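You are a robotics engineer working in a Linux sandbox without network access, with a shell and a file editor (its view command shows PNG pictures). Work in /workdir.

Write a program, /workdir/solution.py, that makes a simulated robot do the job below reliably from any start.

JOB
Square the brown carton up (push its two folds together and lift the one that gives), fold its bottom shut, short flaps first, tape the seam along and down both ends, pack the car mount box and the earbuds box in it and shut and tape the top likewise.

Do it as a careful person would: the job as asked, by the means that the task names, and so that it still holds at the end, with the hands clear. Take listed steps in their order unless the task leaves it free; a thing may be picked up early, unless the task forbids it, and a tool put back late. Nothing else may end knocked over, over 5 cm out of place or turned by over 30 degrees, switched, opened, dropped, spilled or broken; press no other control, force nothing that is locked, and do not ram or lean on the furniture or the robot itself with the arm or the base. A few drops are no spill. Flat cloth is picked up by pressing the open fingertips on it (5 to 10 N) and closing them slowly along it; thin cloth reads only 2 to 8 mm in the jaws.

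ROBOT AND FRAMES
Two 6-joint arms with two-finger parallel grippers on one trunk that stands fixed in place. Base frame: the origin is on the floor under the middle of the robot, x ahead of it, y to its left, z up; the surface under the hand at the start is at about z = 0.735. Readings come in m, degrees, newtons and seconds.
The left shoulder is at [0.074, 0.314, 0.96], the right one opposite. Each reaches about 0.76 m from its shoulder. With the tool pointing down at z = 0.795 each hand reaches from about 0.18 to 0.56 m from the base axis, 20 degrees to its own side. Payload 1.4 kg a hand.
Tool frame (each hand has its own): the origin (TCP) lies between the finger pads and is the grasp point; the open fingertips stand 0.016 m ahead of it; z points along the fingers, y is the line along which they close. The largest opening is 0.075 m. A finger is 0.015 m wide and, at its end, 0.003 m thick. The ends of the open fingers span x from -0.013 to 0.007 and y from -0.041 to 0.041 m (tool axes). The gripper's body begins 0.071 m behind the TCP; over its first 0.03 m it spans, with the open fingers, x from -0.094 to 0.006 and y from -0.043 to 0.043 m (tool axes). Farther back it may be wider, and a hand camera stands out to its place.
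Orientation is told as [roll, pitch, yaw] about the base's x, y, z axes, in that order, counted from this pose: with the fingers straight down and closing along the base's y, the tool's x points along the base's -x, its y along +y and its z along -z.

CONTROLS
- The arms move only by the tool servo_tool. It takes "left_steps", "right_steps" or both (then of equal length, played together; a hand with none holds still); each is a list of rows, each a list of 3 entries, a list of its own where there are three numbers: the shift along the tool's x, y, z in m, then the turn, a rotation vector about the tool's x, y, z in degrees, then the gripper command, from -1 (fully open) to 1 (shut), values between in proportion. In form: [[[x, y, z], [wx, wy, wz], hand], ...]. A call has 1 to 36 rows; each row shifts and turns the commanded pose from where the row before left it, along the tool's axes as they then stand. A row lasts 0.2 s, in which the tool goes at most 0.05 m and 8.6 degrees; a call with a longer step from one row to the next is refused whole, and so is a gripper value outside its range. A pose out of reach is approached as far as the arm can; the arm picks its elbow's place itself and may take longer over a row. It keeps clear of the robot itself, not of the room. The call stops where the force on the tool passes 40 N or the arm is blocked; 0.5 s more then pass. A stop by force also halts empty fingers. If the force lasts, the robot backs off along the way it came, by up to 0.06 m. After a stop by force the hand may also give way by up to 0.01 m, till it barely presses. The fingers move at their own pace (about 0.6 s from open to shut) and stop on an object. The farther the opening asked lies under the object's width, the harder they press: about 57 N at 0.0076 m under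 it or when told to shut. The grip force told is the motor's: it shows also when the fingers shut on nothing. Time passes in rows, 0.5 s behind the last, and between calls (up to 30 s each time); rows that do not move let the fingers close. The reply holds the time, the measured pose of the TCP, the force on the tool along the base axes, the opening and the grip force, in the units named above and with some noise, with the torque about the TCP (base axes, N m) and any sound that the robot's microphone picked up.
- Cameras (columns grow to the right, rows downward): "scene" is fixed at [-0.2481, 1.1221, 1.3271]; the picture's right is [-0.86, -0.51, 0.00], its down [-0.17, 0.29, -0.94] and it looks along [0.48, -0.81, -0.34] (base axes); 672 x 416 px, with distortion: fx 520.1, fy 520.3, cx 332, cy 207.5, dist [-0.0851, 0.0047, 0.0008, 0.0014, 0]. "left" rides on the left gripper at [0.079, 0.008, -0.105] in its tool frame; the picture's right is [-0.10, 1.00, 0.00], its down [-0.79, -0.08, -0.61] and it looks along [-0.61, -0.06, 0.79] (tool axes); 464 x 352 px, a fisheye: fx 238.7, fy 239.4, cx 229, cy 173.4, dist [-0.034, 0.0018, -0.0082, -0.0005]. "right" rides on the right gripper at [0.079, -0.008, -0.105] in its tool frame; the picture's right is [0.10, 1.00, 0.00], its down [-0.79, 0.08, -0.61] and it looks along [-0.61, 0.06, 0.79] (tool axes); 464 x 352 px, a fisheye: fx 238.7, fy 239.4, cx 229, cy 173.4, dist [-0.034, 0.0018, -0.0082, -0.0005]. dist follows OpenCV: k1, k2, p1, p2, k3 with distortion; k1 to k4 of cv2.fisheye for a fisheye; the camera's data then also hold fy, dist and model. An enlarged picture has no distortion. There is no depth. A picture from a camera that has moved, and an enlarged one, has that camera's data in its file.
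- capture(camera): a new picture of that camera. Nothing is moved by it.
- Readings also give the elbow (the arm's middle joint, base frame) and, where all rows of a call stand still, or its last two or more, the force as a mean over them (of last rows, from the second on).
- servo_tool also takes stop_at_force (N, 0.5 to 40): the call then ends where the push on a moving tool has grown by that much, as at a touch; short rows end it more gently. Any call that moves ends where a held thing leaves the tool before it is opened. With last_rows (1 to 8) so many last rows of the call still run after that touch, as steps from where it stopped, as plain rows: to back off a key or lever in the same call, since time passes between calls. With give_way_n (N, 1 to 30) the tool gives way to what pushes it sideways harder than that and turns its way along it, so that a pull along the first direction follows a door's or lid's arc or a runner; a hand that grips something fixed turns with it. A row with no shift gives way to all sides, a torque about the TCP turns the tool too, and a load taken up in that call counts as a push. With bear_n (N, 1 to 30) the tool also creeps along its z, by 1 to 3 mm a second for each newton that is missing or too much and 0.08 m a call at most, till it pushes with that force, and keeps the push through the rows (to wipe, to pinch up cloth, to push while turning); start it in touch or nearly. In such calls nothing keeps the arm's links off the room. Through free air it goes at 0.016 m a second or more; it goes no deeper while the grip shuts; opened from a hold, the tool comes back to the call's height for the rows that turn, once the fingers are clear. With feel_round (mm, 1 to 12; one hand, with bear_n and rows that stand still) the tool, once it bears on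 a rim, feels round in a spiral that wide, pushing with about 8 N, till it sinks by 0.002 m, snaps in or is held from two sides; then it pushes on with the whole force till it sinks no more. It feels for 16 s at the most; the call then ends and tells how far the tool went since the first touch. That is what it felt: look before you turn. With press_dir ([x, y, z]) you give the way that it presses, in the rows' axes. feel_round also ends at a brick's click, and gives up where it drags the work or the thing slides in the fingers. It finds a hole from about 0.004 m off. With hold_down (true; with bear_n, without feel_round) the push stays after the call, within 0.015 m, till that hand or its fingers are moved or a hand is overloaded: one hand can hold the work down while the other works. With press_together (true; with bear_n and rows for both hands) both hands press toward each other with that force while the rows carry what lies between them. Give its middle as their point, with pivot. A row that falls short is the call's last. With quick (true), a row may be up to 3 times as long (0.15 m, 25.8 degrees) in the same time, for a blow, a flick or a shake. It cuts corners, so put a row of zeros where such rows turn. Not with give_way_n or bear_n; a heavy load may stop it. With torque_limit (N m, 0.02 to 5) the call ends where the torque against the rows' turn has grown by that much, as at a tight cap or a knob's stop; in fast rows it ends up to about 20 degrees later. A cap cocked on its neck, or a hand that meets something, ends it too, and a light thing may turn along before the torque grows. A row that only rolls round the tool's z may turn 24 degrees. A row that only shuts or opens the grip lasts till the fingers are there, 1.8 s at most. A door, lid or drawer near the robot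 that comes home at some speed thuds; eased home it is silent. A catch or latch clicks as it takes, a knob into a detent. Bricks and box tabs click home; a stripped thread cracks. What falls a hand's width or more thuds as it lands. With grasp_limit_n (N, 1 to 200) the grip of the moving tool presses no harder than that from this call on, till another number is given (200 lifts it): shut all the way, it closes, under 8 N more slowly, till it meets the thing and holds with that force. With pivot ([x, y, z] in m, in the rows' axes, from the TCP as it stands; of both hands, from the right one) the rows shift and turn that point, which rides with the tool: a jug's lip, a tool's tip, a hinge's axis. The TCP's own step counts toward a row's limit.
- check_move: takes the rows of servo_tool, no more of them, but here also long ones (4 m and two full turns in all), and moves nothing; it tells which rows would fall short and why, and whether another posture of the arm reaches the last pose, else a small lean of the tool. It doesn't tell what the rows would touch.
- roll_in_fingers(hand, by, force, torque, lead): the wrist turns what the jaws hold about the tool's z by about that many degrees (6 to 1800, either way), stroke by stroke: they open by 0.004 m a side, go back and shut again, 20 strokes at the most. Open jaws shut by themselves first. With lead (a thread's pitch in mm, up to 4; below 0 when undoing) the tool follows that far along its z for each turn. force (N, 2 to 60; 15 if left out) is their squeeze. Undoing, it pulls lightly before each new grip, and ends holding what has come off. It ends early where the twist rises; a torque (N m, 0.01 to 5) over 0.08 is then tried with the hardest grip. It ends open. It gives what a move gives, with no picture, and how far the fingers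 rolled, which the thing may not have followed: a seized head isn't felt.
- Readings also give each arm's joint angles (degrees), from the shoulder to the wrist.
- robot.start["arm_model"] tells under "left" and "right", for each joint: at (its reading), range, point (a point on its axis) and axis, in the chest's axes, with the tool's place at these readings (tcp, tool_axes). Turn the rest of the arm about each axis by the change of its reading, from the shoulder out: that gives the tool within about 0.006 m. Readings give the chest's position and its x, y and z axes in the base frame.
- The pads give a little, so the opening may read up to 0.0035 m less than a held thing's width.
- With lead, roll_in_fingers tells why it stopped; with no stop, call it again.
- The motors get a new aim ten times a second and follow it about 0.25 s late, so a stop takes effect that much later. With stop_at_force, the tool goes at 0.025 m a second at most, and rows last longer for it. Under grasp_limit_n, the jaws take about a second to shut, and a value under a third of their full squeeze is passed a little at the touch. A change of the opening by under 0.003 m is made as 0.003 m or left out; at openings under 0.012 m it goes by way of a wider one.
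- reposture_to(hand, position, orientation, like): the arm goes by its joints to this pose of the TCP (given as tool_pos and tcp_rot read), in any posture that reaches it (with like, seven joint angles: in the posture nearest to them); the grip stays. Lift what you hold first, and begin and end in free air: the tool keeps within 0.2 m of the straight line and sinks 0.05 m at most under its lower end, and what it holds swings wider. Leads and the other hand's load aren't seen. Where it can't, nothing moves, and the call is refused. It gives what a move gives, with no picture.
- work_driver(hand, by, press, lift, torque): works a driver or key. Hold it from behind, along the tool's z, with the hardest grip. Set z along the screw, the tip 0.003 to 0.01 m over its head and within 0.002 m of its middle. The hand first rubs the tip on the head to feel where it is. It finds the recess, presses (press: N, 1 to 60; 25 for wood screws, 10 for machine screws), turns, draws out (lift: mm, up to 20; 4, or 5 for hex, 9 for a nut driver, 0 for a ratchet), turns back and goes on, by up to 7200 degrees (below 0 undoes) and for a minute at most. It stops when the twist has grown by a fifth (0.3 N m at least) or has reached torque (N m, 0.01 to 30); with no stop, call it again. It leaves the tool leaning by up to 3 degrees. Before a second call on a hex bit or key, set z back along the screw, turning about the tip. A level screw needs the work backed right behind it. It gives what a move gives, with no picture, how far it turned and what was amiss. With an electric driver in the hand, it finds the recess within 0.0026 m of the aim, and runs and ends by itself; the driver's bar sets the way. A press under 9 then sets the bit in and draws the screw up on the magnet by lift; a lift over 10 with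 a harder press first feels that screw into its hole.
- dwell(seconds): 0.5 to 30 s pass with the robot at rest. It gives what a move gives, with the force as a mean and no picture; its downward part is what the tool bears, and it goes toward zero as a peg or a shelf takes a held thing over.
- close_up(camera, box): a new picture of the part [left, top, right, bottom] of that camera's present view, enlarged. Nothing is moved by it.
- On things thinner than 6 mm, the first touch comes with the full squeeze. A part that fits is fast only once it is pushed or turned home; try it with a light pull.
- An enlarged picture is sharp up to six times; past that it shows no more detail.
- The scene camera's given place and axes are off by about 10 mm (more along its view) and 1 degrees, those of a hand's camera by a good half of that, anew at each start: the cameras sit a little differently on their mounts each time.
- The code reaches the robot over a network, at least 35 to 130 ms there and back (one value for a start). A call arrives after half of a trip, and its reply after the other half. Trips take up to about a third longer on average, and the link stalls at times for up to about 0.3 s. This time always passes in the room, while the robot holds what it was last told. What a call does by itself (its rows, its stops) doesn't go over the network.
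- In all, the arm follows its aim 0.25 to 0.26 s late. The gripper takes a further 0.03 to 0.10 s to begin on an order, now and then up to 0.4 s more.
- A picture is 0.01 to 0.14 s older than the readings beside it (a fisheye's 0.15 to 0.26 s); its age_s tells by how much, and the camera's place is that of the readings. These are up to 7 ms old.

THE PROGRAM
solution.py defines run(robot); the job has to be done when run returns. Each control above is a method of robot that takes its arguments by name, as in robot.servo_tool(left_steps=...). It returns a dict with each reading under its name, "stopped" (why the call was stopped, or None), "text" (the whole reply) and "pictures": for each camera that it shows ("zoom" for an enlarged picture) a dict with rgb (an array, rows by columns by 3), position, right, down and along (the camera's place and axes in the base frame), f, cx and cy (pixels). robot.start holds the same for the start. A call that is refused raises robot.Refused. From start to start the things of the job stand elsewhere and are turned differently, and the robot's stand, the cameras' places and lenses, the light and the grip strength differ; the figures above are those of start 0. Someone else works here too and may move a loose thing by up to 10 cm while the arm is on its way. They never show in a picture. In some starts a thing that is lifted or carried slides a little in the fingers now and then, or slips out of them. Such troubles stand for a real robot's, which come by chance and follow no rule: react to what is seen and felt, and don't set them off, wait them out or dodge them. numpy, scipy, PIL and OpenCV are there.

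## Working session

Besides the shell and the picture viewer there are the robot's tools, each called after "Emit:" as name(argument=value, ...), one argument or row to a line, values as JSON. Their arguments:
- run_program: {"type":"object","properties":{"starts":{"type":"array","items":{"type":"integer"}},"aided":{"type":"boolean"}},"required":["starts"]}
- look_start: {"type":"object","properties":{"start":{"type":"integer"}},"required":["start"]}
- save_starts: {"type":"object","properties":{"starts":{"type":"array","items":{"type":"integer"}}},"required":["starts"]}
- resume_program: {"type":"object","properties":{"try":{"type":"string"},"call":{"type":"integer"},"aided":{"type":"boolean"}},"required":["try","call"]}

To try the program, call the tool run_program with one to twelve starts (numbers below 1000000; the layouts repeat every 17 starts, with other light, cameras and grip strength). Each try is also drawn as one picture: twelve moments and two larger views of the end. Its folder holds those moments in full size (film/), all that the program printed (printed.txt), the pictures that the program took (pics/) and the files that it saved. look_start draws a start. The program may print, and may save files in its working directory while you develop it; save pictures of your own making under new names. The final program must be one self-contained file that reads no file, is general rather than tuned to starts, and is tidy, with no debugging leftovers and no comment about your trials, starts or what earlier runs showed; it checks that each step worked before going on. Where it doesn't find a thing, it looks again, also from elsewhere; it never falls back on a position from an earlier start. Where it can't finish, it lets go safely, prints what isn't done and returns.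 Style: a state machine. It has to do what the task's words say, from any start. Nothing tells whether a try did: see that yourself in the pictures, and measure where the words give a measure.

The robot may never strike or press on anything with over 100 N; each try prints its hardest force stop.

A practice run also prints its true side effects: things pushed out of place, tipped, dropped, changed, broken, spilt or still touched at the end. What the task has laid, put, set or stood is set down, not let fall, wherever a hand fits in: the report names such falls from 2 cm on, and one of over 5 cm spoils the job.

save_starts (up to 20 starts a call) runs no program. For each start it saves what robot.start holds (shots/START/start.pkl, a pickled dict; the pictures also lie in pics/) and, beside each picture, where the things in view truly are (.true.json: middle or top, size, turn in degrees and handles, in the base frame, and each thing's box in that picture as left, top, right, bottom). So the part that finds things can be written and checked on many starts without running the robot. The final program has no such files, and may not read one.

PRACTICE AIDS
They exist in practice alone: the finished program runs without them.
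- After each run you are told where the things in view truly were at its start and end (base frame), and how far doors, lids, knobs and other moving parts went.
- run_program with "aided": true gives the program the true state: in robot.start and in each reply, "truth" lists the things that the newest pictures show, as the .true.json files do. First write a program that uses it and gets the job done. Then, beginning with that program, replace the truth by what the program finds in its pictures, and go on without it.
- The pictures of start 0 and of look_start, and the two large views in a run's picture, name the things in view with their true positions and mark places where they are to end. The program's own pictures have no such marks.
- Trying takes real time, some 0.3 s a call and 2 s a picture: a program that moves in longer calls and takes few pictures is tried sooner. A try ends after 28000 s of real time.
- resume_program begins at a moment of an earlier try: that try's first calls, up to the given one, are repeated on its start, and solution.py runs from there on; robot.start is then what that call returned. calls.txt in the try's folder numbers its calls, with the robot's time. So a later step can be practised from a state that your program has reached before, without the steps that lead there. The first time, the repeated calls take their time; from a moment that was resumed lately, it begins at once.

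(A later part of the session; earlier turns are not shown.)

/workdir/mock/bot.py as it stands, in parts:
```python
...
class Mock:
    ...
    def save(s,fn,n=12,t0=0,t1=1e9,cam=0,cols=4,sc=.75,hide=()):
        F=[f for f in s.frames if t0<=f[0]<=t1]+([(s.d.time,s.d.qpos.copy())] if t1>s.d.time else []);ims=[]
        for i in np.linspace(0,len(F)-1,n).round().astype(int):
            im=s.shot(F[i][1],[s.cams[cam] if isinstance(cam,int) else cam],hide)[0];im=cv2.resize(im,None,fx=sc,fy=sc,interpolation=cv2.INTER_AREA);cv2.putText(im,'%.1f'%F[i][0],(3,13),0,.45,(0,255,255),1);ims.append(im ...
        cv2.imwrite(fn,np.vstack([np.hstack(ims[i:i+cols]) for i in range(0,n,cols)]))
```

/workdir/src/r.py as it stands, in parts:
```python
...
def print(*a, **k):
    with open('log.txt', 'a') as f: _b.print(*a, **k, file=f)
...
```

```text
truly, at the start (base frame, m): brown carton middle [0.321, -0.188, 0.743], turned -11.0 degrees; car mount box middle [0.289, 0.134, 0.765], turned -74.0 degrees; brown carton inside top [0.312, -0.231, 0.819], turned -11.0 degrees; earbuds box middle [0.412, 0.028, 0.757], turned -9.0 degrees; brown carton front bottom flap middle [0.304, -0.275, 0.743], turned to 0.0 degrees (shut 90.0, open 0.0); brown carton left bottom flap middle [0.27, -0.264, 0.749], turned to 0.0 degrees (shut 90.0, open 0.0); packing board middle [0.381, -0.247, 0.738], turned -90.0 degrees; brown carton left wall middle [0.286, -0.181, 0.749], turned to 2.0 degrees (shut 90.0, open 0.0); brown carton back bottom flap middle [0.451, -0.303, 0.752], turned to 0.0 degrees (shut 90.0, open 0.0); brown carton back wall middle [0.468, -0.216, 0.752], turned to 178.0 degrees (shut 90.0, open 0.0); short pink lead middle [0.419, 0.538, 0.737]; brown carton left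 top flap middle [0.302, -0.098, 0.749], turned to 0.0 degrees (shut 90.0, open 0.0); brown carton front top flap middle [0.337, -0.1, 0.743], turned to 0.0 degrees (shut 90.0, open 0.0); brown carton back top flap middle [0.485, -0.129, 0.752], turned to 0.0 degrees (shut 90.0, open 0.0); narrow pink plug middle [0.502, 0.519, 0.739], turned -90.0 degrees; brown carton right top flap middle [0.518, -0.139, 0.745], turned to -0.0 degrees (shut 90.0, open 0.0)
truly, at the end (base frame, m): brown carton middle [0.51, 0.007, 0.793], turned -86.0 degrees; packing board middle [0.381, -0.246, 0.738], turned -90.0 degrees; brown carton left wall middle [0.425, 0.112, 0.793], turned to 89.9 degrees (shut 90.0, open 0.0); brown carton right wall middle [0.442, -0.111, 0.793], turned to 89.9 degrees (shut 90.0, open 0.0); brown carton left top flap middle [0.428, 0.075, 0.834], turned to 100.0 degrees (shut 90.0, open 0.0); brown carton right top flap middle [0.439, -0.073, 0.834], turned to 99.7 degrees (shut 90.0, open 0.0); brown carton back top flap middle [0.395, -0.002, 0.844], turned to 90.7 degrees (shut 90.0, open 0.0); brown carton back wall middle [0.357, -0.005, 0.793], turned to 90.1 degrees (shut 90.0, open 0.0); short pink lead middle [0.419, 0.538, 0.737]; brown carton front top flap middle [0.472, 0.004, 0.843], turned to 90.9 degrees (shut 90.0, open 0.0); red tape gun middle [0.375, -0.594, 0.77], turned 11.0 degrees; narrow pink plug middle [0.502, 0.519, 0.739], turned -90.0 degrees; wide pink plug middle [0.501, 0.559, 0.739], turned -90.0 degrees; short blue lead middle [0.419, 0.623, 0.737]; narrow blue plug middle [0.502, 0.604, 0.739], turned -90.0 degrees; carton leaflet middle [0.751, -0.314, 0.868], turned -91.0 degrees
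truly, parts that move: brown carton front bottom flap turns from 90 (shut) to 0 (open) degrees: 0 at the start, -0.6 to 90.9 on the way, 90.1 at the end; brown carton left bottom flap turns from 90 (shut) to 0 (open) degrees: 0 at the start, 0 to 162.4 on the way, 95.1 at the end; brown carton left wall turns from 90 (shut) to 0 (open) degrees: 2 at the start, 2 to 135 on the way, 89.9 at the end; brown carton back bottom flap turns from 90 (shut) to 0 (open) degrees: 0 at the start, -15.1 to 90.9 on the way, 90 at the end; brown carton back wall turns from 90 (shut) to 0 (open) degrees: 178 at the start, 45 to 178 on the way, 90.1 at the end; brown carton left top flap turns from 90 (shut) to 0 (open) degrees: 0 at the start, 0 to 164.5 on the way, 100 at the end; brown carton front top flap turns from 90 (shut) to 0 (open) degrees: 0 at the start, -1.4 to 91 on the way, 90.9 at the end; brown carton back top flap turns from 90 (shut) to 0 (open) degrees: 0 at the start, -14.1 to 90.9 on the way, 90.7 at the end

start 79: the program ran to its end; ended at 1468 s after 859 calls; force stops 0; side effects: none; picture: runs/118_start79/film.png
truly, at the start (base frame, m): brown carton middle [0.402, 0.007, 0.743], turned -86.0 degrees; car mount box middle [0.302, 0.176, 0.765], turned -105.0 degrees; brown carton inside top [0.357, 0.003, 0.819], turned -86.0 degrees; earbuds box middle [0.517, 0.202, 0.757], turned -61.0 degrees; red tape gun middle [0.429, -0.496, 0.77], turned 10.0 degrees; short pink lead middle [0.469, 0.638, 0.737]; short blue lead middle [0.469, 0.723, 0.737]; brown carton right bottom flap middle [0.331, -0.184, 0.745], turned to -0.0 degrees (shut 90.0, open 0.0); narrow pink plug middle [0.552, 0.619, 0.739], turned -90.0 degrees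; wide pink plug middle [0.551, 0.659, 0.739], turned -90.0 degrees; brown carton back bottom flap middle [0.324, -0.149, 0.752], turned to 0.0 degrees (shut 90.0, open 0.0); narrow blue plug middle [0.552, 0.704, 0.739], turned -90.0 degrees; short white lead middle [0.469, 0.808, 0.737]; brown carton back wall middle [0.413, -0.143, 0.752], turned to 178.0 degrees (shut 90.0, open 0.0); wide blue plug middle [0.551, 0.744, 0.739], turned -90.0 degrees; packing board middle [0.435, -0.145, 0.738], turned -90.0 degrees
truly, at the end (base frame, m): brown carton left wall middle [0.436, 0.112, 0.793], turned to 87.4 degrees (shut 90.0, open 0.0); brown carton right wall middle [0.438, -0.112, 0.793], turned to 87.4 degrees (shut 90.0, open 0.0); brown carton right top flap middle [0.436, -0.074, 0.835], turned to 98.0 degrees (shut 90.0, open 0.0); brown carton left top flap middle [0.438, 0.074, 0.834], turned to 99.0 degrees (shut 90.0, open 0.0); packing board middle [0.436, -0.145, 0.738], turned -90.0 degrees; red tape gun middle [0.427, -0.495, 0.77], turned 10.0 degrees; brown carton back top flap middle [0.398, -0.004, 0.844], turned to 90.3 degrees (shut 90.0, open 0.0); brown carton back wall middle [0.36, -0.004, 0.793], turned to 92.6 degrees (shut 90.0, open 0.0); brown carton front top flap middle [0.475, 0.003, 0.844], turned to 90.5 degrees (shut 90.0, open 0.0); short pink lead middle [0.469, 0.638, 0.737]
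truly, parts that move: brown carton right bottom flap turns from 90 (shut) to 0 (open) degrees: -0 at the start, -0 to 162.3 on the way, 94.3 at the end; brown carton back bottom flap turns from 90 (shut) to 0 (open) degrees: 0 at the start, -12.8 to 90.5 on the way, 90 at the end; brown carton back wall turns from 90 (shut) to 0 (open) degrees: 178 at the start, 45 to 178 on the way, 92.6 at the end; brown carton back top flap turns from 90 (shut) to 0 (open) degrees: 0 at the start, -12.3 to 90.6 on the way, 90.3 at the end; brown carton front top flap turns from 90 (shut) to 0 (open) degrees: 0 at the start, -3.6 to 90.6 on the way, 90.5 at the end; brown carton left top flap turns from 90 (shut) to 0 (open) degrees: 0 at the start, 0 to 163.8 on the way, 99 at the end; brown carton left wall turns from 90 (shut) to 0 (open) degrees: 2 at the start, 2 to 135 on the way, 87.4 at the end; brown carton front bottom flap turns from 90 (shut) to 0 (open) degrees: 0 at the start, -0.3 to 90.6 on the way, 90 at the end
turn_gun: stopped in row 6 (right hand): the held thing left the tool; the commanded pose is now the measured one
tape: stopped in row 4 (right hand): the held thing left the tool; the commanded pose is now the measured one
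tape: stopped in row 16 (right hand): the held thing left the tool; the commanded pose is now the measured one
tape: stopped in row 4 (right hand): the held thing left the tool; the commanded pose is now the measured one
tape: stopped in row 4 (right hand): the held thing left the tool; the commanded pose is now the measured one
tape: the tape has not stuck

start 80: the program ran to its end; ended at 957 s after 559 calls; force stops 0; side effects: none; picture: runs/118_start80/film.png
truly, at the start (base frame, m): brown carton middle [0.327, -0.257, 0.743], turned -14.0 degrees; car mount box middle [0.261, 0.039, 0.765], turned 18.0 degrees; brown carton inside top [0.316, -0.3, 0.819], turned -14.0 degrees; earbuds box middle [0.416, -0.012, 0.757], turned -47.0 degrees; brown carton left bottom flap middle [0.272, -0.331, 0.749], turned to 0.0 degrees (shut 90.0, open 0.0); short pink lead middle [0.418, 0.488, 0.737]; brown carton left wall middle [0.293, -0.249, 0.749], turned to 2.0 degrees (shut 90.0, open 0.0); brown carton front bottom flap middle [0.305, -0.343, 0.743], turned to 0.0 degrees (shut 90.0, open 0.0); brown carton left top flap middle [0.313, -0.166, 0.749], turned to 0.0 degrees (shut 90.0, open 0.0); narrow pink plug middle [0.502, 0.469, 0.739], turned -90.0 degrees; packing board middle [0.387, -0.32, 0.738], turned -89.0 degrees; brown carton front top flap middle [0.348, -0.171, 0.743], turned to 0.0 degrees (shut 90.0, open 0.0); wide pink plug middle [0.501, 0.509, 0.739], turned -90.0 degrees; short blue lead middle [0.418, 0.573, 0.737]; brown carton back bottom flap middle [0.451, -0.38, 0.752], turned to 0.0 degrees (shut 90.0, open 0.0); brown carton back wall middle [0.472, -0.293, 0.752], turned to 178.0 degrees (shut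 90.0, open 0.0)
truly, at the end (base frame, m): brown carton middle [0.516, 0.008, 0.793], turned -86.0 degrees; packing board middle [0.387, -0.32, 0.738], turned -89.0 degrees; brown carton left wall middle [0.432, 0.111, 0.793], turned to 87.8 degrees (shut 90.0, open 0.0); brown carton right wall middle [0.447, -0.112, 0.793], turned to 87.8 degrees (shut 90.0, open 0.0); brown carton right top flap middle [0.444, -0.074, 0.835], turned to 97.8 degrees (shut 90.0, open 0.0); brown carton left top flap middle [0.436, 0.074, 0.833], turned to 100.1 degrees (shut 90.0, open 0.0); short pink lead middle [0.418, 0.488, 0.737]; brown carton back top flap middle [0.401, -0.006, 0.844], turned to 90.5 degrees (shut 90.0, open 0.0); narrow pink plug middle [0.502, 0.469, 0.739], turned -90.0 degrees; brown carton back wall middle [0.363, -0.008, 0.793], turned to 92.2 degrees (shut 90.0, open 0.0); brown carton front top flap middle [0.478, 0.005, 0.844], turned to 90.6 degrees (shut 90.0, open 0.0); wide pink plug middle [0.501, 0.509, 0.739], turned -90.0 degrees; short blue lead middle [0.418, 0.573, 0.737]; narrow blue plug middle [0.502, 0.554, 0.739], turned -90.0 degrees; wide blue plug middle [0.501, 0.594, 0.739], turned -90.0 degrees; red tape gun middle [0.386, -0.668, 0.77], turned 11.0 degrees
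truly, parts that move: brown carton left bottom flap turns from 90 (shut) to 0 (open) degrees: 0 at the start, 0 to 163.6 on the way, 95.7 at the end; brown carton left wall turns from 90 (shut) to 0 (open) degrees: 2 at the start, 2 to 135 on the way, 87.8 at the end; brown carton front bottom flap turns from 90 (shut) to 0 (open) degrees: 0 at the start, -0.3 to 90.6 on the way, 90.1 at the end; brown carton left top flap turns from 90 (shut) to 0 (open) degrees: 0 at the start, 0 to 165.2 on the way, 100.1 at the end; brown carton front top flap turns from 90 (shut) to 0 (open) degrees: 0 at the start, -2.7 to 90.7 on the way, 90.6 at the end; brown carton back bottom flap turns from 90 (shut) to 0 (open) degrees: 0 at the start, -14.7 to 90.6 on the way, 90 at the end; brown carton back wall turns from 90 (shut) to 0 (open) degrees: 178 at the start, 45 to 178 on the way, 92.2 at the end; brown carton back top flap turns from 90 (shut) to 0 (open) degrees: 0 at the start, -14 to 90.6 on the way, 90.5 at the end

start 81: the program ran to its end; ended at 951 s after 560 calls; force stops 0; side effects: none; picture: runs/118_start81/film.png
truly, at the start (base frame, m): car mount box middle [0.374, 0.132, 0.765], turned -52.0 degrees; brown carton inside top [0.443, -0.162, 0.819], turned -89.0 degrees; earbuds box middle [0.58, 0.041, 0.757], turned -157.0 degrees; brown carton front bottom flap middle [0.399, -0.162, 0.743], turned to 0.0 degrees (shut 90.0, open 0.0); brown carton left bottom flap middle [0.402, -0.127, 0.749], turned to 0.0 degrees (shut 90.0, open 0.0); brown carton back bottom flap middle [0.4, -0.312, 0.752], turned to 0.0 degrees (shut 90.0, open 0.0); brown carton left wall middle [0.487, -0.126, 0.749], turned to 2.0 degrees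 (shut 90.0, open 0.0); brown carton back wall middle [0.489, -0.311, 0.752], turned to 178.0 degrees (shut 90.0, open 0.0); packing board middle [0.538, -0.236, 0.738], turned -89.0 degrees; brown carton left top flap middle [0.572, -0.125, 0.749], turned to 0.0 degrees (shut 90.0, open 0.0); brown carton front top flap middle [0.576, -0.16, 0.743], turned to 0.0 degrees (shut 90.0, open 0.0); brown carton back top flap middle [0.578, -0.31, 0.752], turned to 0.0 degrees (shut 90.0, open 0.0)
truly, at the end (base frame, m): brown carton middle [0.505, 0.005, 0.793], turned -88.0 degrees; brown carton left wall middle [0.423, 0.112, 0.793], turned to 89.4 degrees (shut 90.0, open 0.0); brown carton right wall middle [0.433, -0.111, 0.793], turned to 89.4 degrees (shut 90.0, open 0.0); brown carton right top flap middle [0.431, -0.073, 0.834], turned to 98.7 degrees (shut 90.0, open 0.0); brown carton left top flap middle [0.425, 0.075, 0.833], turned to 101.2 degrees (shut 90.0, open 0.0); packing board middle [0.538, -0.236, 0.738], turned -89.0 degrees; brown carton back top flap middle [0.389, -0.002, 0.844], turned to 90.6 degrees (shut 90.0, open 0.0); brown carton back wall middle [0.351, -0.003, 0.793], turned to 90.6 degrees (shut 90.0, open 0.0); brown carton front top flap middle [0.467, 0.003, 0.843], turned to 90.9 degrees (shut 90.0, open 0.0); red tape gun middle [0.54, -0.588, 0.77], turned 10.0 degrees; short pink lead middle [0.569, 0.538, 0.737]
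truly, parts that move: brown carton front bottom flap turns from 90 (shut) to 0 (open) degrees: 0 at the start, 0 to 90.8 on the way, 90 at the end; brown carton left bottom flap turns from 90 (shut) to 0 (open) degrees: 0 at the start, 0 to 163.4 on the way, 95.6 at the end; brown carton back bottom flap turns from 90 (shut) to 0 (open) degrees: 0 at the start, -13.5 to 90.9 on the way, 90 at the end; brown carton left wall turns from 90 (shut) to 0 (open) degrees: 2 at the start, 2 to 135 on the way, 89.4 at the end; brown carton back wall turns from 90 (shut) to 0 (open) degrees: 178 at the start, 45 to 178 on the way, 90.6 at the end; brown carton left top flap turns from 90 (shut) to 0 (open) degrees: 0 at the start, 0 to 163.7 on the way, 101.2 at the end; brown carton front top flap turns from 90 (shut) to 0 (open) degrees: 0 at the start, -1.5 to 91 on the way, 90.9 at the end; brown carton back top flap turns from 90 (shut) to 0 (open) degrees: 0 at the start, -13.9 to 91 on the way, 90.6 at the end

start 82: the program ran to its end; ended at 972 s after 550 calls; force stops 0; side effects: none; picture: runs/118_start82/film.png
truly, at the start (base frame, m): brown carton middle [0.368, -0.108, 0.743], turned -85.0 degrees; car mount box middle [0.334, 0.151, 0.765], turned -102.0 degrees; brown carton inside top [0.323, -0.112, 0.819], turned -85.0 degrees; earbuds box middle [0.474, 0.082, 0.757], turned 105.0 degrees; brown carton back wall middle [0.38, -0.257, 0.752], turned to 178.0 degrees (shut 90.0, open 0.0); brown carton back bottom flap middle [0.292, -0.265, 0.752], turned to 0.0 degrees (shut 90.0, open 0.0); brown carton front bottom flap middle [0.279, -0.115, 0.743], turned to 0.0 degrees (shut 90.0, open 0.0); brown carton left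 wall middle [0.365, -0.073, 0.749], turned to 2.0 degrees (shut 90.0, open 0.0); brown carton left bottom flap middle [0.28, -0.08, 0.749], turned to 0.0 degrees (shut 90.0, open 0.0); packing board middle [0.435, -0.246, 0.738], turned -91.0 degrees; brown carton back top flap middle [0.469, -0.25, 0.752], turned to 0.0 degrees (shut 90.0, open 0.0); brown carton front top flap middle [0.456, -0.1, 0.743], turned to 0.0 degrees (shut 90.0, open 0.0); brown carton left top flap middle [0.449, -0.066, 0.749], turned to 0.0 degrees (shut 90.0, open 0.0)
truly, at the end (base frame, m): brown carton middle [0.49, 0.004, 0.793], turned -88.0 degrees; packing board middle [0.436, -0.246, 0.738], turned -91.0 degrees; brown carton left wall middle [0.409, 0.113, 0.793], turned to 90.5 degrees (shut 90.0, open 0.0); brown carton left top flap middle [0.41, 0.076, 0.834], turned to 98.7 degrees (shut 90.0, open 0.0); brown carton right wall middle [0.418, -0.11, 0.793], turned to 90.5 degrees (shut 90.0, open 0.0); brown carton right top flap middle [0.417, -0.073, 0.833], turned to 100.7 degrees (shut 90.0, open 0.0); brown carton back top flap middle [0.375, 0.001, 0.844], turned to 90.8 degrees (shut 90.0, open 0.0); brown carton back wall middle [0.337, -0.001, 0.793], turned to 89.5 degrees (shut 90.0, open 0.0); brown carton front top flap middle [0.452, 0.003, 0.843], turned to 90.9 degrees (shut 90.0, open 0.0); short pink lead middle [0.469, 0.538, 0.737]; red tape gun middle [0.42, -0.597, 0.77], turned 9.0 degrees; narrow pink plug middle [0.552, 0.519, 0.739], turned -90.0 degrees; wide pink plug middle [0.551, 0.559, 0.739], turned -90.0 degrees; short blue lead middle [0.469, 0.623, 0.737]; narrow blue plug middle [0.552, 0.604, 0.739], turned -90.0 degrees
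truly, parts that move: brown carton back wall turns from 90 (shut) to 0 (open) degrees: 178 at the start, 45 to 178 on the way, 89.5 at the end; brown carton back bottom flap turns from 90 (shut) to 0 (open) degrees: 0 at the start, -14.2 to 90.9 on the way, 90 at the end; brown carton front bottom flap turns from 90 (shut) to 0 (open) degrees: 0 at the start, -0.2 to 90.9 on the way, 90 at the end; brown carton left wall turns from 90 (shut) to 0 (open) degrees: 2 at the start, 2 to 135 on the way, 90.5 at the end; brown carton left bottom flap turns from 90 (shut) to 0 (open) degrees: 0 at the start, 0 to 162.7 on the way, 95.2 at the end; brown carton back top flap turns from 90 (shut) to 0 (open) degrees: 0 at the start, -12.4 to 90.9 on the way, 90.8 at the end; brown carton front top flap turns from 90 (shut) to 0 (open) degrees: 0 at the start, -3.1 to 90.9 on the way, 90.9 at the end; brown carton left top flap turns from 90 (shut) to 0 (open) degrees: 0 at the start, 0 to 163.1 on the way, 98.7 at the end

start 83: the program ran to its end; ended at 987 s after 578 calls; force stops 0; side effects: none; picture: runs/118_start83/film.png
truly, at the start (base frame, m): brown carton middle [0.418, -0.184, 0.743], turned -80.0 degrees; car mount box middle [0.355, 0.022, 0.765], turned 37.0 degrees; brown carton inside top [0.374, -0.191, 0.819], turned -80.0 degrees; earbuds box middle [0.466, 0.079, 0.757], turned 21.0 degrees; brown carton back bottom flap middle [0.356, -0.347, 0.752], turned to 0.0 degrees (shut 90.0, open 0.0); brown carton back wall middle [0.443, -0.332, 0.752], turned to 178.0 degrees (shut 90.0, open 0.0); brown carton front bottom flap middle [0.331, -0.199, 0.743], turned to 0.0 degrees (shut 90.0, open 0.0); packing board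 middle [0.445, -0.228, 0.738], turned -90.0 degrees; brown carton left bottom flap middle [0.329, -0.163, 0.749], turned to 0.0 degrees (shut 90.0, open 0.0); brown carton left wall middle [0.413, -0.149, 0.749], turned to 2.0 degrees (shut 90.0, open 0.0); brown carton back top flap middle [0.531, -0.317, 0.752], turned to 0.0 degrees (shut 90.0, open 0.0); brown carton front top flap middle [0.506, -0.169, 0.743], turned to 0.0 degrees (shut 90.0, open 0.0); brown carton left top flap middle [0.496, -0.135, 0.749], turned to 0.0 degrees (shut 90.0, open 0.0); short pink lead middle [0.469, 0.588, 0.737]; red tape gun middle [0.438, -0.579, 0.77], turned 10.0 degrees; narrow pink plug middle [0.552, 0.569, 0.739], turned -90.0 degrees
truly, at the end (base frame, m): brown carton middle [0.498, -0.01, 0.793], turned -89.0 degrees; brown carton left wall middle [0.419, 0.099, 0.793], turned to 88.9 degrees (shut 90.0, open 0.0); brown carton right wall middle [0.423, -0.125, 0.793], turned to 88.9 degrees (shut 90.0, open 0.0); brown carton right top flap middle [0.422, -0.087, 0.835], turned to 98.4 degrees (shut 90.0, open 0.0); packing board middle [0.445, -0.228, 0.738], turned -90.0 degrees; brown carton left top flap middle [0.421, 0.062, 0.833], turned to 101.1 degrees (shut 90.0, open 0.0); brown carton back top flap middle [0.383, -0.015, 0.844], turned to 90.6 degrees (shut 90.0, open 0.0); brown carton back wall middle [0.344, -0.015, 0.793], turned to 91.1 degrees (shut 90.0, open 0.0); brown carton front top flap middle [0.46, -0.011, 0.843], turned to 90.8 degrees (shut 90.0, open 0.0); red tape gun middle [0.442, -0.578, 0.77], turned 10.0 degrees; short pink lead middle [0.469, 0.588, 0.737]; narrow pink plug middle [0.552, 0.569, 0.739], turned -90.0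 degrees
truly, parts that move: brown carton back bottom flap turns from 90 (shut) to 0 (open) degrees: 0 at the start, -15.2 to 90.8 on the way, 90 at the end; brown carton back wall turns from 90 (shut) to 0 (open) degrees: 178 at the start, 45 to 178 on the way, 91.1 at the end; brown carton front bottom flap turns from 90 (shut) to 0 (open) degrees: 0 at the start, -0.3 to 90.8 on the way, 90 at the end; brown carton left bottom flap turns from 90 (shut) to 0 (open) degrees: 0 at the start, 0 to 163.7 on the way, 95.9 at the end; brown carton left wall turns from 90 (shut) to 0 (open) degrees: 2 at the start, 2 to 135 on the way, 88.9 at the end; brown carton back top flap turns from 90 (shut) to 0 (open) degrees: 0 at the start, -12.2 to 90.7 on the way, 90.6 at the end; brown carton front top flap turns from 90 (shut) to 0 (open) degrees: 0 at the start, -1.6 to 90.9 on the way, 90.8 at the end; brown carton left top flap turns from 90 (shut) to 0 (open) degrees: 0 at the start, 0 to 164.2 on the way, 101.1 at the end
square: the carton does not open

start 84: the program ran to its end; ended at 938 s after 576 calls; force stops 0; side effects: none; picture: runs/118_start84/film.png
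truly, at the start (base frame, m): brown carton middle [0.378, -0.057, 0.743], turned -30.0 degrees; car mount box middle [0.293, 0.186, 0.765], turned 4.0 degrees; brown carton inside top [0.356, -0.095, 0.819], turned -30.0 degrees; earbuds box middle [0.478, 0.186, 0.757], turned -22.0 degrees; brown carton left bottom flap middle [0.305, -0.113, 0.749], turned to 0.0 degrees (shut 90.0, open 0.0); brown carton front bottom flap middle [0.334, -0.134, 0.743], turned to 0.0 degrees (shut 90.0, open 0.0); brown carton left wall middle [0.347, -0.039, 0.749], turned to 2.0 degrees (shut 90.0, open 0.0); brown carton left top flap middle [0.389, 0.035, 0.749], turned to 0.0 degrees (shut 90.0, open 0.0); packing board middle [0.425, -0.178, 0.738], turned -90.0 degrees; brown carton front top flap middle [0.421, 0.021, 0.743], turned to 0.0 degrees (shut 90.0, open 0.0); brown carton back bottom flap middle [0.464, -0.208, 0.752], turned to 0.0 degrees (shut 90.0, open 0.0); brown carton back wall middle [0.508, -0.13, 0.752], turned to 178.0 degrees (shut 90.0, open 0.0); short pink lead middle [0.469, 0.638, 0.737]; brown carton back top flap middle [0.552, -0.053, 0.752], turned to 0.0 degrees (shut 90.0, open 0.0); short blue lead middle [0.469, 0.723, 0.737]; narrow pink plug middle [0.552, 0.619, 0.739], turned -90.0 degrees
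truly, at the end (base frame, m): brown carton middle [0.499, 0.003, 0.793], turned -88.0 degrees; brown carton right wall middle [0.426, -0.112, 0.793], turned to 89.6 degrees (shut 90.0, open 0.0); brown carton left wall middle [0.418, 0.111, 0.793], turned to 89.6 degrees (shut 90.0, open 0.0); brown carton right top flap middle [0.425, -0.075, 0.834], turned to 99.2 degrees (shut 90.0, open 0.0); packing board middle [0.426, -0.178, 0.738], turned -90.0 degrees; brown carton left top flap middle [0.42, 0.074, 0.833], turned to 100.8 degrees (shut 90.0, open 0.0); red tape gun middle [0.425, -0.527, 0.77], turned 11.0 degrees; brown carton back top flap middle [0.384, -0.002, 0.844], turned to 90.7 degrees (shut 90.0, open 0.0); brown carton back wall middle [0.345, -0.004, 0.793], turned to 90.4 degrees (shut 90.0, open 0.0); brown carton front top flap middle [0.461, 0.001, 0.843], turned to 90.9 degrees (shut 90.0, open 0.0); brown carton back bottom flap middle [0.384, -0.002, 0.743], turned to 90.0 degrees (shut 90.0, open 0.0); short pink lead middle [0.469, 0.638, 0.737]
truly, parts that move: brown carton left bottom flap turns from 90 (shut) to 0 (open) degrees: 0 at the start, 0 to 164.2 on the way, 96.3 at the end; brown carton front bottom flap turns from 90 (shut) to 0 (open) degrees: 0 at the start, -0.2 to 90.9 on the way, 90.5 at the end; brown carton left wall turns from 90 (shut) to 0 (open) degrees: 2 at the start, 2 to 135 on the way, 89.6 at the end; brown carton left top flap turns from 90 (shut) to 0 (open) degrees: 0 at the start, 0 to 164 on the way, 100.8 at the end; brown carton front top flap turns from 90 (shut) to 0 (open) degrees: 0 at the start, -3.4 to 91 on the way, 90.9 at the end; brown carton back bottom flap turns from 90 (shut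) to 0 (open) degrees: 0 at the start, -13.8 to 90.9 on the way, 90 at the end; brown carton back wall turns from 90 (shut) to 0 (open) degrees: 178 at the start, 45 to 178 on the way, 90.4 at the end; brown carton back top flap turns from 90 (shut) to 0 (open) degrees: 0 at the start, -12.5 to 91 on the way, 90.7 at the end
make_room: the earbuds box was missed

start 85: the program ran to its end; ended at 916 s after 536 calls; force stops 0; side effects: none; picture: runs/118_start85/film.png
truly, at the start (base frame, m): brown carton middle [0.435, -0.01, 0.743], turned -90.0 degrees; car mount box middle [0.335, 0.272, 0.765], turned -138.0 degrees; brown carton inside top [0.39, -0.01, 0.819], turned -90.0 degrees; earbuds box middle [0.555, 0.281, 0.757], turned 176.0 degrees; red tape gun middle [0.479, -0.436, 0.77], turned 10.0 degrees; brown carton right bottom flap middle [0.35, -0.196, 0.745], turned to -0.0 degrees (shut 90.0, open 0.0); brown carton back bottom flap middle [0.346, -0.16, 0.752], turned to 0.0 degrees (shut 90.0, open 0.0); short pink lead middle [0.519, 0.688, 0.737]; brown carton back wall middle [0.435, -0.16, 0.752], turned to 178.0 degrees (shut 90.0, open 0.0); short blue lead middle [0.519, 0.773, 0.737]; narrow pink plug middle [0.602, 0.669, 0.739], turned -90.0 degrees; brown carton back top flap middle [0.524, -0.16, 0.752], turned to 0.0 degrees (shut 90.0, open 0.0); wide pink plug middle [0.601, 0.709, 0.739], turned -90.0 degrees; short white lead middle [0.519, 0.858, 0.737]; narrow blue plug middle [0.602, 0.754, 0.739], turned -90.0 degrees; wide blue plug middle [0.601, 0.794, 0.739], turned -90.0 degrees
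truly, at the end (base frame, m): brown carton left wall middle [0.415, 0.118, 0.793], turned to 91.8 degrees (shut 90.0, open 0.0); brown carton left top flap middle [0.415, 0.081, 0.835], turned to 97.9 degrees (shut 90.0, open 0.0); brown carton right wall middle [0.42, -0.105, 0.793], turned to 91.8 degrees (shut 90.0, open 0.0); brown carton right top flap middle [0.421, -0.068, 0.833], turned to 100.5 degrees (shut 90.0, open 0.0); red tape gun middle [0.475, -0.435, 0.77], turned 11.0 degrees; brown carton back top flap middle [0.379, 0.008, 0.844], turned to 90.3 degrees (shut 90.0, open 0.0); brown carton back wall middle [0.341, 0.007, 0.793], turned to 88.2 degrees (shut 90.0, open 0.0); brown carton front top flap middle [0.456, 0.005, 0.844], turned to 90.7 degrees (shut 90.0, open 0.0); packing board middle [0.485, -0.085, 0.738], turned -90.0 degrees
truly, parts that move: brown carton right bottom flap turns from 90 (shut) to 0 (open) degrees: -0 at the start, -0 to 163.6 on the way, 95.8 at the end; brown carton back bottom flap turns from 90 (shut) to 0 (open) degrees: 0 at the start, -14.8 to 90.6 on the way, 90 at the end; brown carton back wall turns from 90 (shut) to 0 (open) degrees: 178 at the start, 45 to 178 on the way, 88.2 at the end; brown carton back top flap turns from 90 (shut) to 0 (open) degrees: 0 at the start, -12.4 to 90.6 on the way, 90.3 at the end; brown carton front top flap turns from 90 (shut) to 0 (open) degrees: 0 at the start, -2.5 to 90.7 on the way, 90.7 at the end; brown carton left top flap turns from 90 (shut) to 0 (open) degrees: 0 at the start, 0 to 161.8 on the way, 97.9 at the end; brown carton left wall turns from 90 (shut) to 0 (open) degrees: 2 at the start, 2 to 135 on the way, 91.8 at the end; brown carton front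 bottom flap turns from 90 (shut) to 0 (open) degrees: 0 at the start, -0.4 to 90.6 on the way, 90 at the end
make_room: the car mount box was missed

start 97: the program ran to its end; ended at 1023 s after 570 calls; force stops 0; side effects: none; picture: runs/118_start97/film.png
truly, at the start (base frame, m): brown carton middle [0.327, -0.257, 0.743], turned -14.0 degrees; car mount box middle [0.261, 0.039, 0.765], turned 18.0 degrees; brown carton inside top [0.316, -0.3, 0.819], turned -14.0 degrees; earbuds box middle [0.416, -0.012, 0.757], turned -47.0 degrees; brown carton left bottom flap middle [0.272, -0.331, 0.749], turned to 0.0 degrees (shut 90.0, open 0.0); brown carton left wall middle [0.293, -0.249, 0.749], turned to 2.0 degrees (shut 90.0, open 0.0); brown carton front bottom flap middle [0.305, -0.343, 0.743], turned to 0.0 degrees (shut 90.0, open 0.0); brown carton left top flap middle [0.313, -0.166, 0.749], turned to 0.0 degrees (shut 90.0, open 0.0); short pink lead middle [0.418, 0.488, 0.737]; packing board middle [0.387, -0.32, 0.738], turned -89.0 degrees; brown carton front top flap middle [0.348, -0.171, 0.743], turned to 0.0 degrees (shut 90.0, open 0.0); narrow pink plug middle [0.502, 0.469, 0.739], turned -90.0 degrees; brown carton back bottom flap middle [0.451, -0.38, 0.752], turned to 0.0 degrees (shut 90.0, open 0.0); brown carton back wall middle [0.472, -0.293, 0.752], turned to 178.0 degrees (shut 90.0, open 0.0); wide pink plug middle [0.501, 0.509, 0.739], turned -90.0 degrees; short blue lead middle [0.418, 0.573, 0.737]
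truly, at the end (base frame, m): brown carton middle [0.517, 0.006, 0.793], turned -87.0 degrees; packing board middle [0.387, -0.32, 0.738], turned -89.0 degrees; brown carton left wall middle [0.434, 0.11, 0.793], turned to 87.5 degrees (shut 90.0, open 0.0); brown carton right wall middle [0.447, -0.114, 0.793], turned to 87.5 degrees (shut 90.0, open 0.0); brown carton left top flap middle [0.437, 0.072, 0.833], turned to 100.4 degrees (shut 90.0, open 0.0); brown carton right top flap middle [0.443, -0.076, 0.834], turned to 98.8 degrees (shut 90.0, open 0.0); short pink lead middle [0.418, 0.488, 0.737]; brown carton back top flap middle [0.402, -0.007, 0.844], turned to 90.4 degrees (shut 90.0, open 0.0); narrow pink plug middle [0.502, 0.469, 0.739], turned -90.0 degrees; brown carton back wall middle [0.364, -0.009, 0.793], turned to 92.5 degrees (shut 90.0, open 0.0); brown carton front top flap middle [0.479, 0.003, 0.844], turned to 90.5 degrees (shut 90.0, open 0.0); wide pink plug middle [0.501, 0.509, 0.739], turned -90.0 degrees; short blue lead middle [0.418, 0.573, 0.737]; narrow blue plug middle [0.502, 0.554, 0.739], turned -90.0 degrees; wide blue plug middle [0.501, 0.594, 0.739], turned -90.0 degrees; red tape gun middle [0.388, -0.673, 0.77], turned 12.0 degrees
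truly, parts that move: brown carton left bottom flap turns from 90 (shut) to 0 (open) degrees: 0 at the start, 0 to 165.5 on the way, 96.8 at the end; brown carton left wall turns from 90 (shut) to 0 (open) degrees: 2 at the start, 2 to 135 on the way, 87.5 at the end; brown carton front bottom flap turns from 90 (shut) to 0 (open) degrees: 0 at the start, -0.6 to 90.6 on the way, 90 at the end; brown carton left top flap turns from 90 (shut) to 0 (open) degrees: 0 at the start, -0.1 to 165.7 on the way, 100.4 at the end; brown carton front top flap turns from 90 (shut) to 0 (open) degrees: 0 at the start, -2.8 to 90.6 on the way, 90.5 at the end; brown carton back bottom flap turns from 90 (shut) to 0 (open) degrees: 0 at the start, -15.5 to 90.6 on the way, 90 at the end; brown carton back wall turns from 90 (shut) to 0 (open) degrees: 178 at the start, 45 to 178 on the way, 92.5 at the end; brown carton back top flap turns from 90 (shut) to 0 (open) degrees: 0 at the start, -12.8 to 90.6 on the way, 90.4 at the end
```

```bash
cd /workdir; (python3 src/proof.py /tmp/o1.png 118_start75 118_start76 118_start77 118_start78 & python3 src/proof.py /tmp/o2.png 118_start79 118_start80 118_start81 118_start82 & python3 src/proof.py /tmp/o3.png 118_start83 118_start84 118_start85 118_start97 & wait); cmp solution.py final_117.py && cmp solution.py runs/118_start97/solution.py && echo same; grep -n "open(\|pickle\|truth\|import " solution.py
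```

```text
same
13:import itertools
14:import re
15:from collections import Counter, namedtuple
17:import cv2
18:import numpy as np
19:from scipy import ndimage, optimize
20:from scipy.spatial.transform import Rotation
```

View /tmp/o1.png

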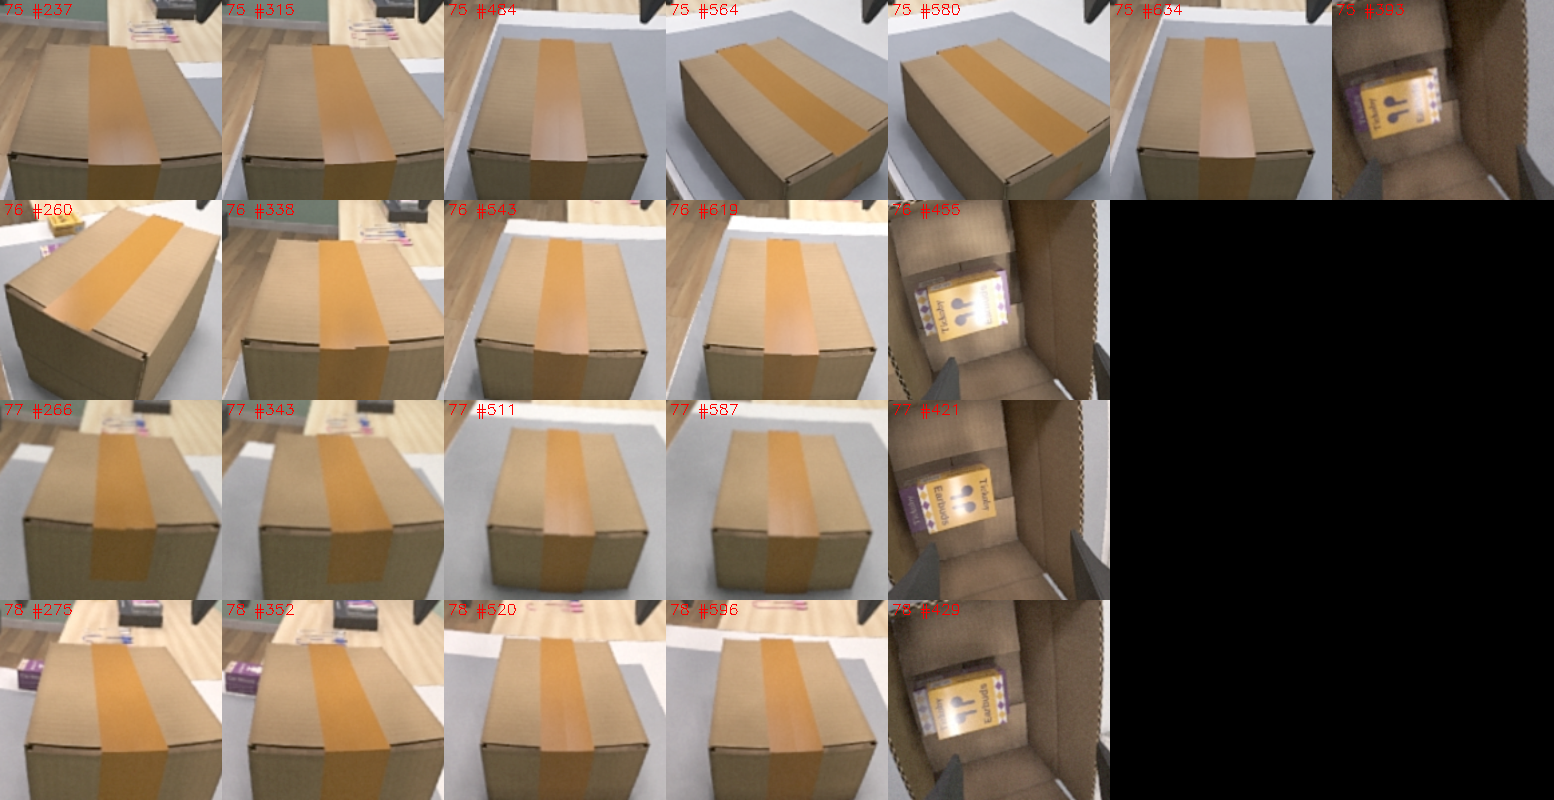

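View /tmp/o2.png

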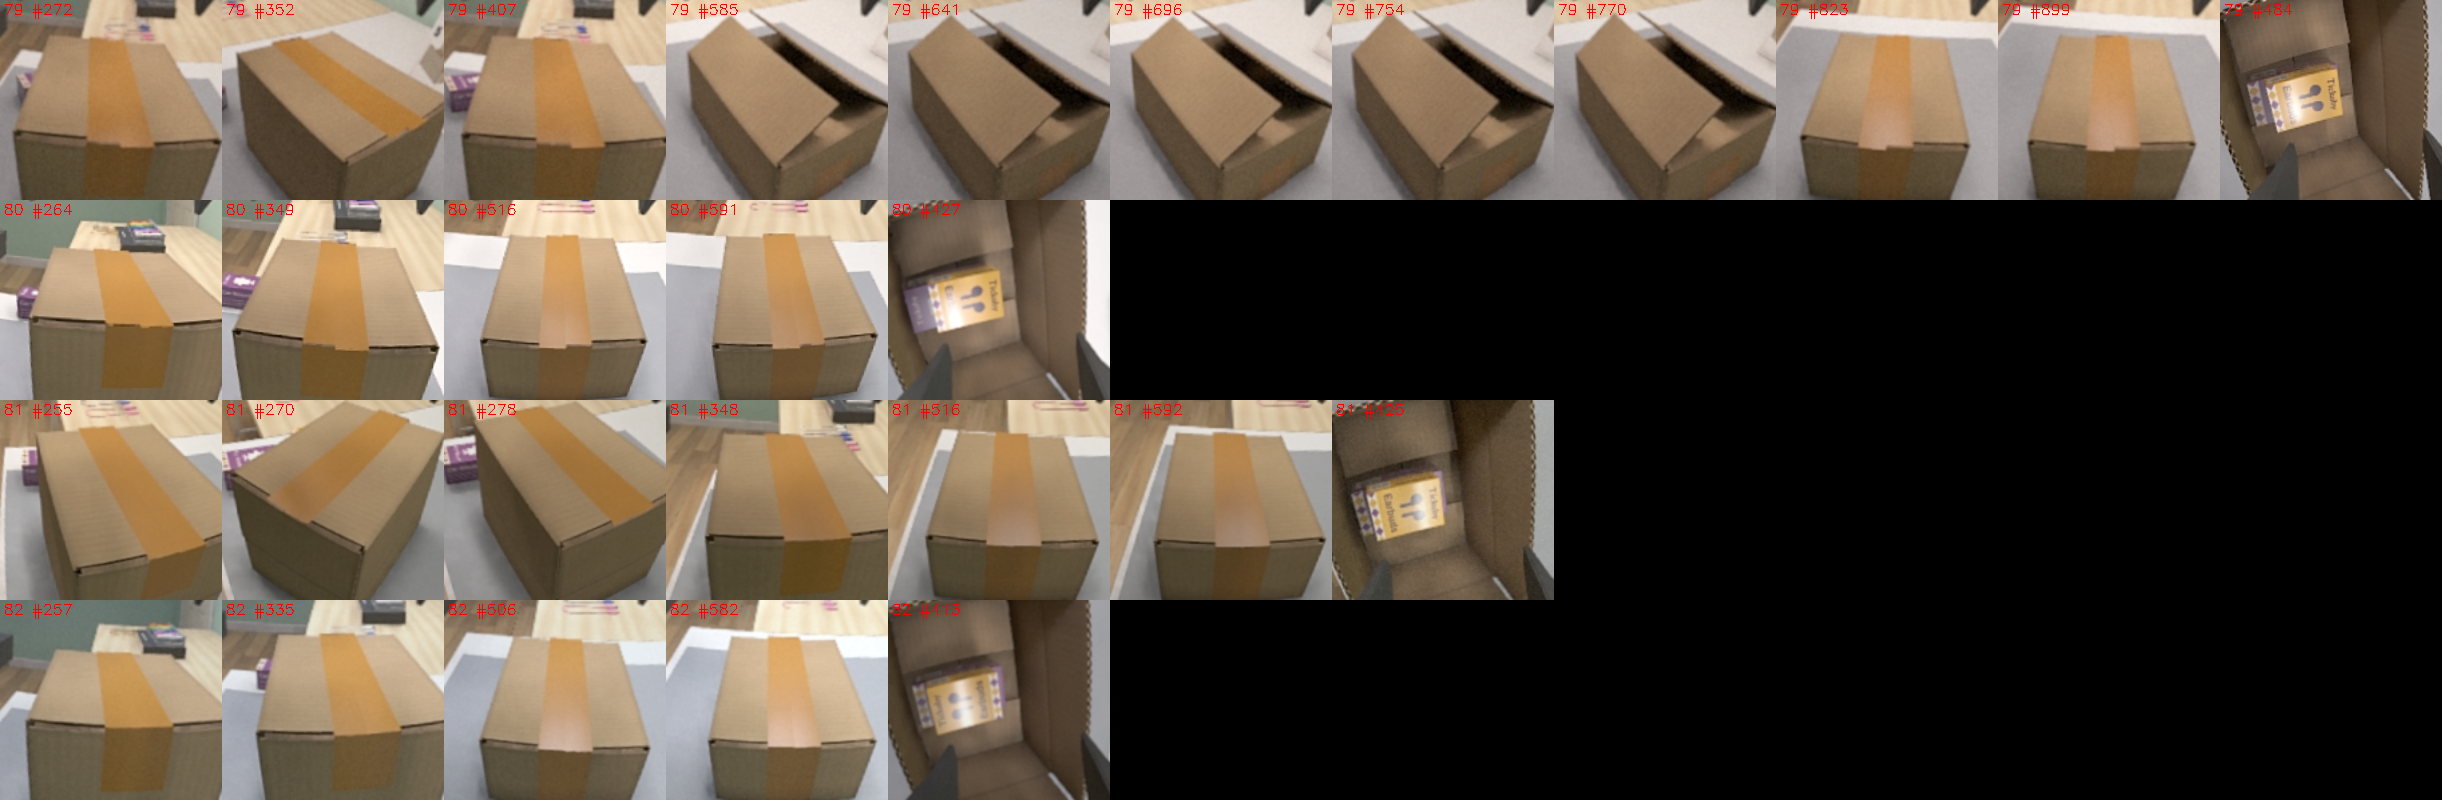

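View /tmp/o3.png

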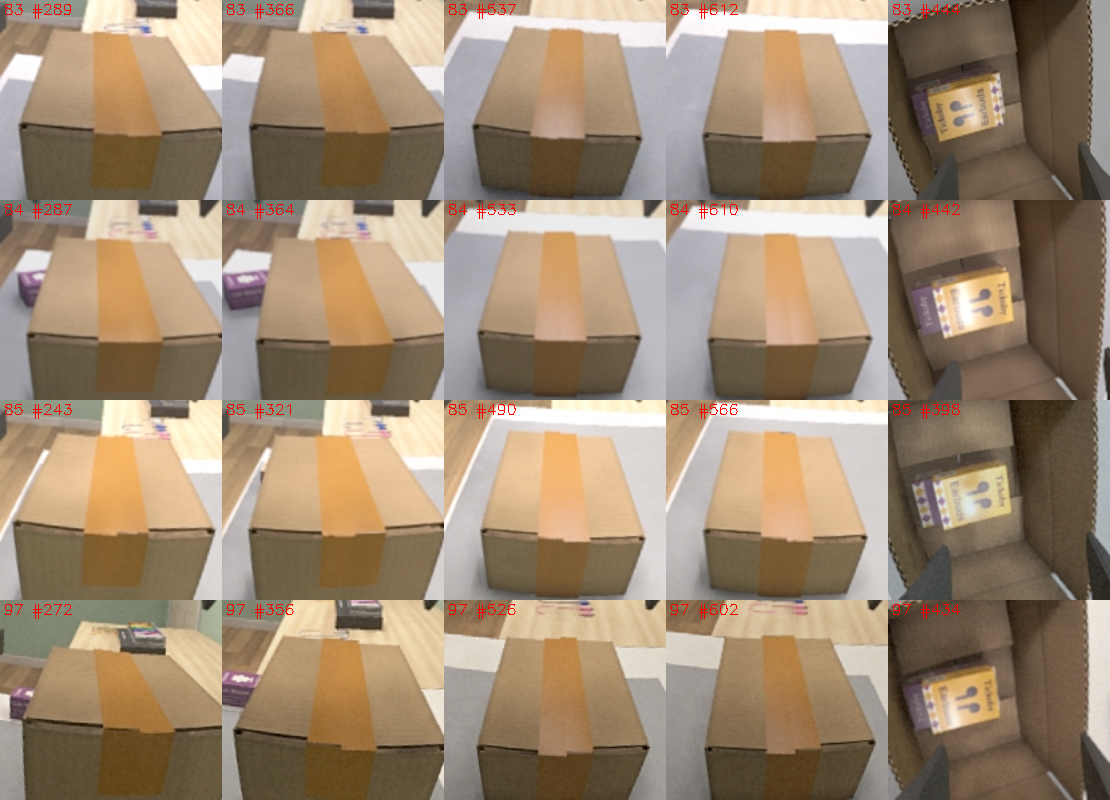

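```bash
cd /workdir && python3 - <<'E'
from PIL import Image, ImageDraw
import glob,os
fs=[f for f in sorted(glob.glob('runs/118_start76/pics/*.png')) if 240<=int(os.path.basename(f).split('_')[0])<=256]
W=Image.new('RGB',(4*464,((len(fs)+3)//4)*352))
for i,f in enumerate(fs):
    im=Image.open(f).convert('RGB').rotate(180); ImageDraw.Draw(im).text((4,4),os.path.basename(f),fill='yellow'); W.paste(im,(i%4*464,i//4*352))
W.save('/tmp/s76.png'); print(len(fs))
E
```

```text
5
```

View /tmp/s76.png

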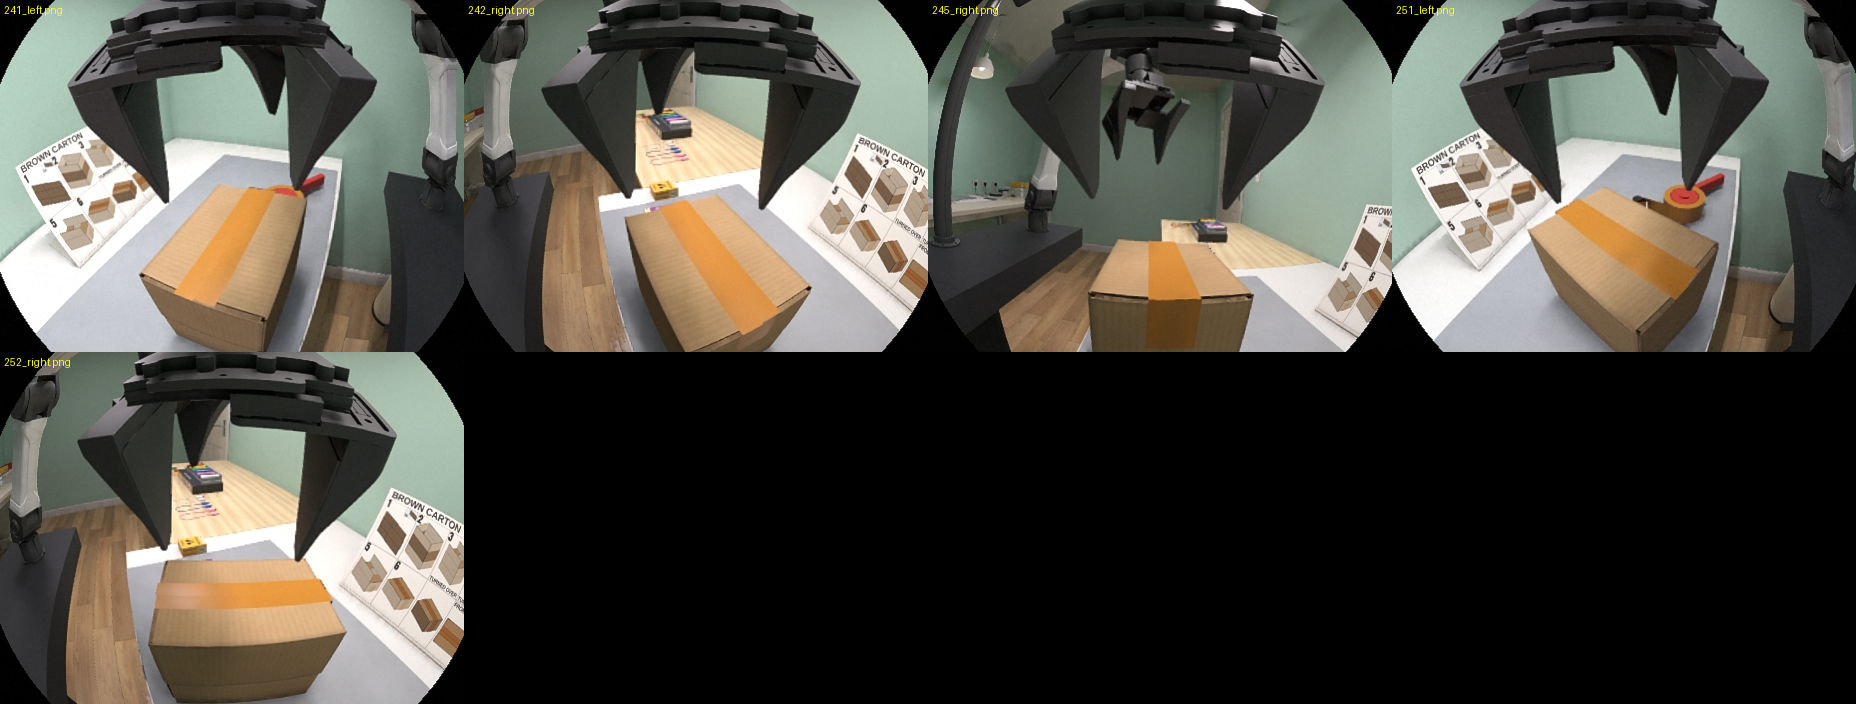

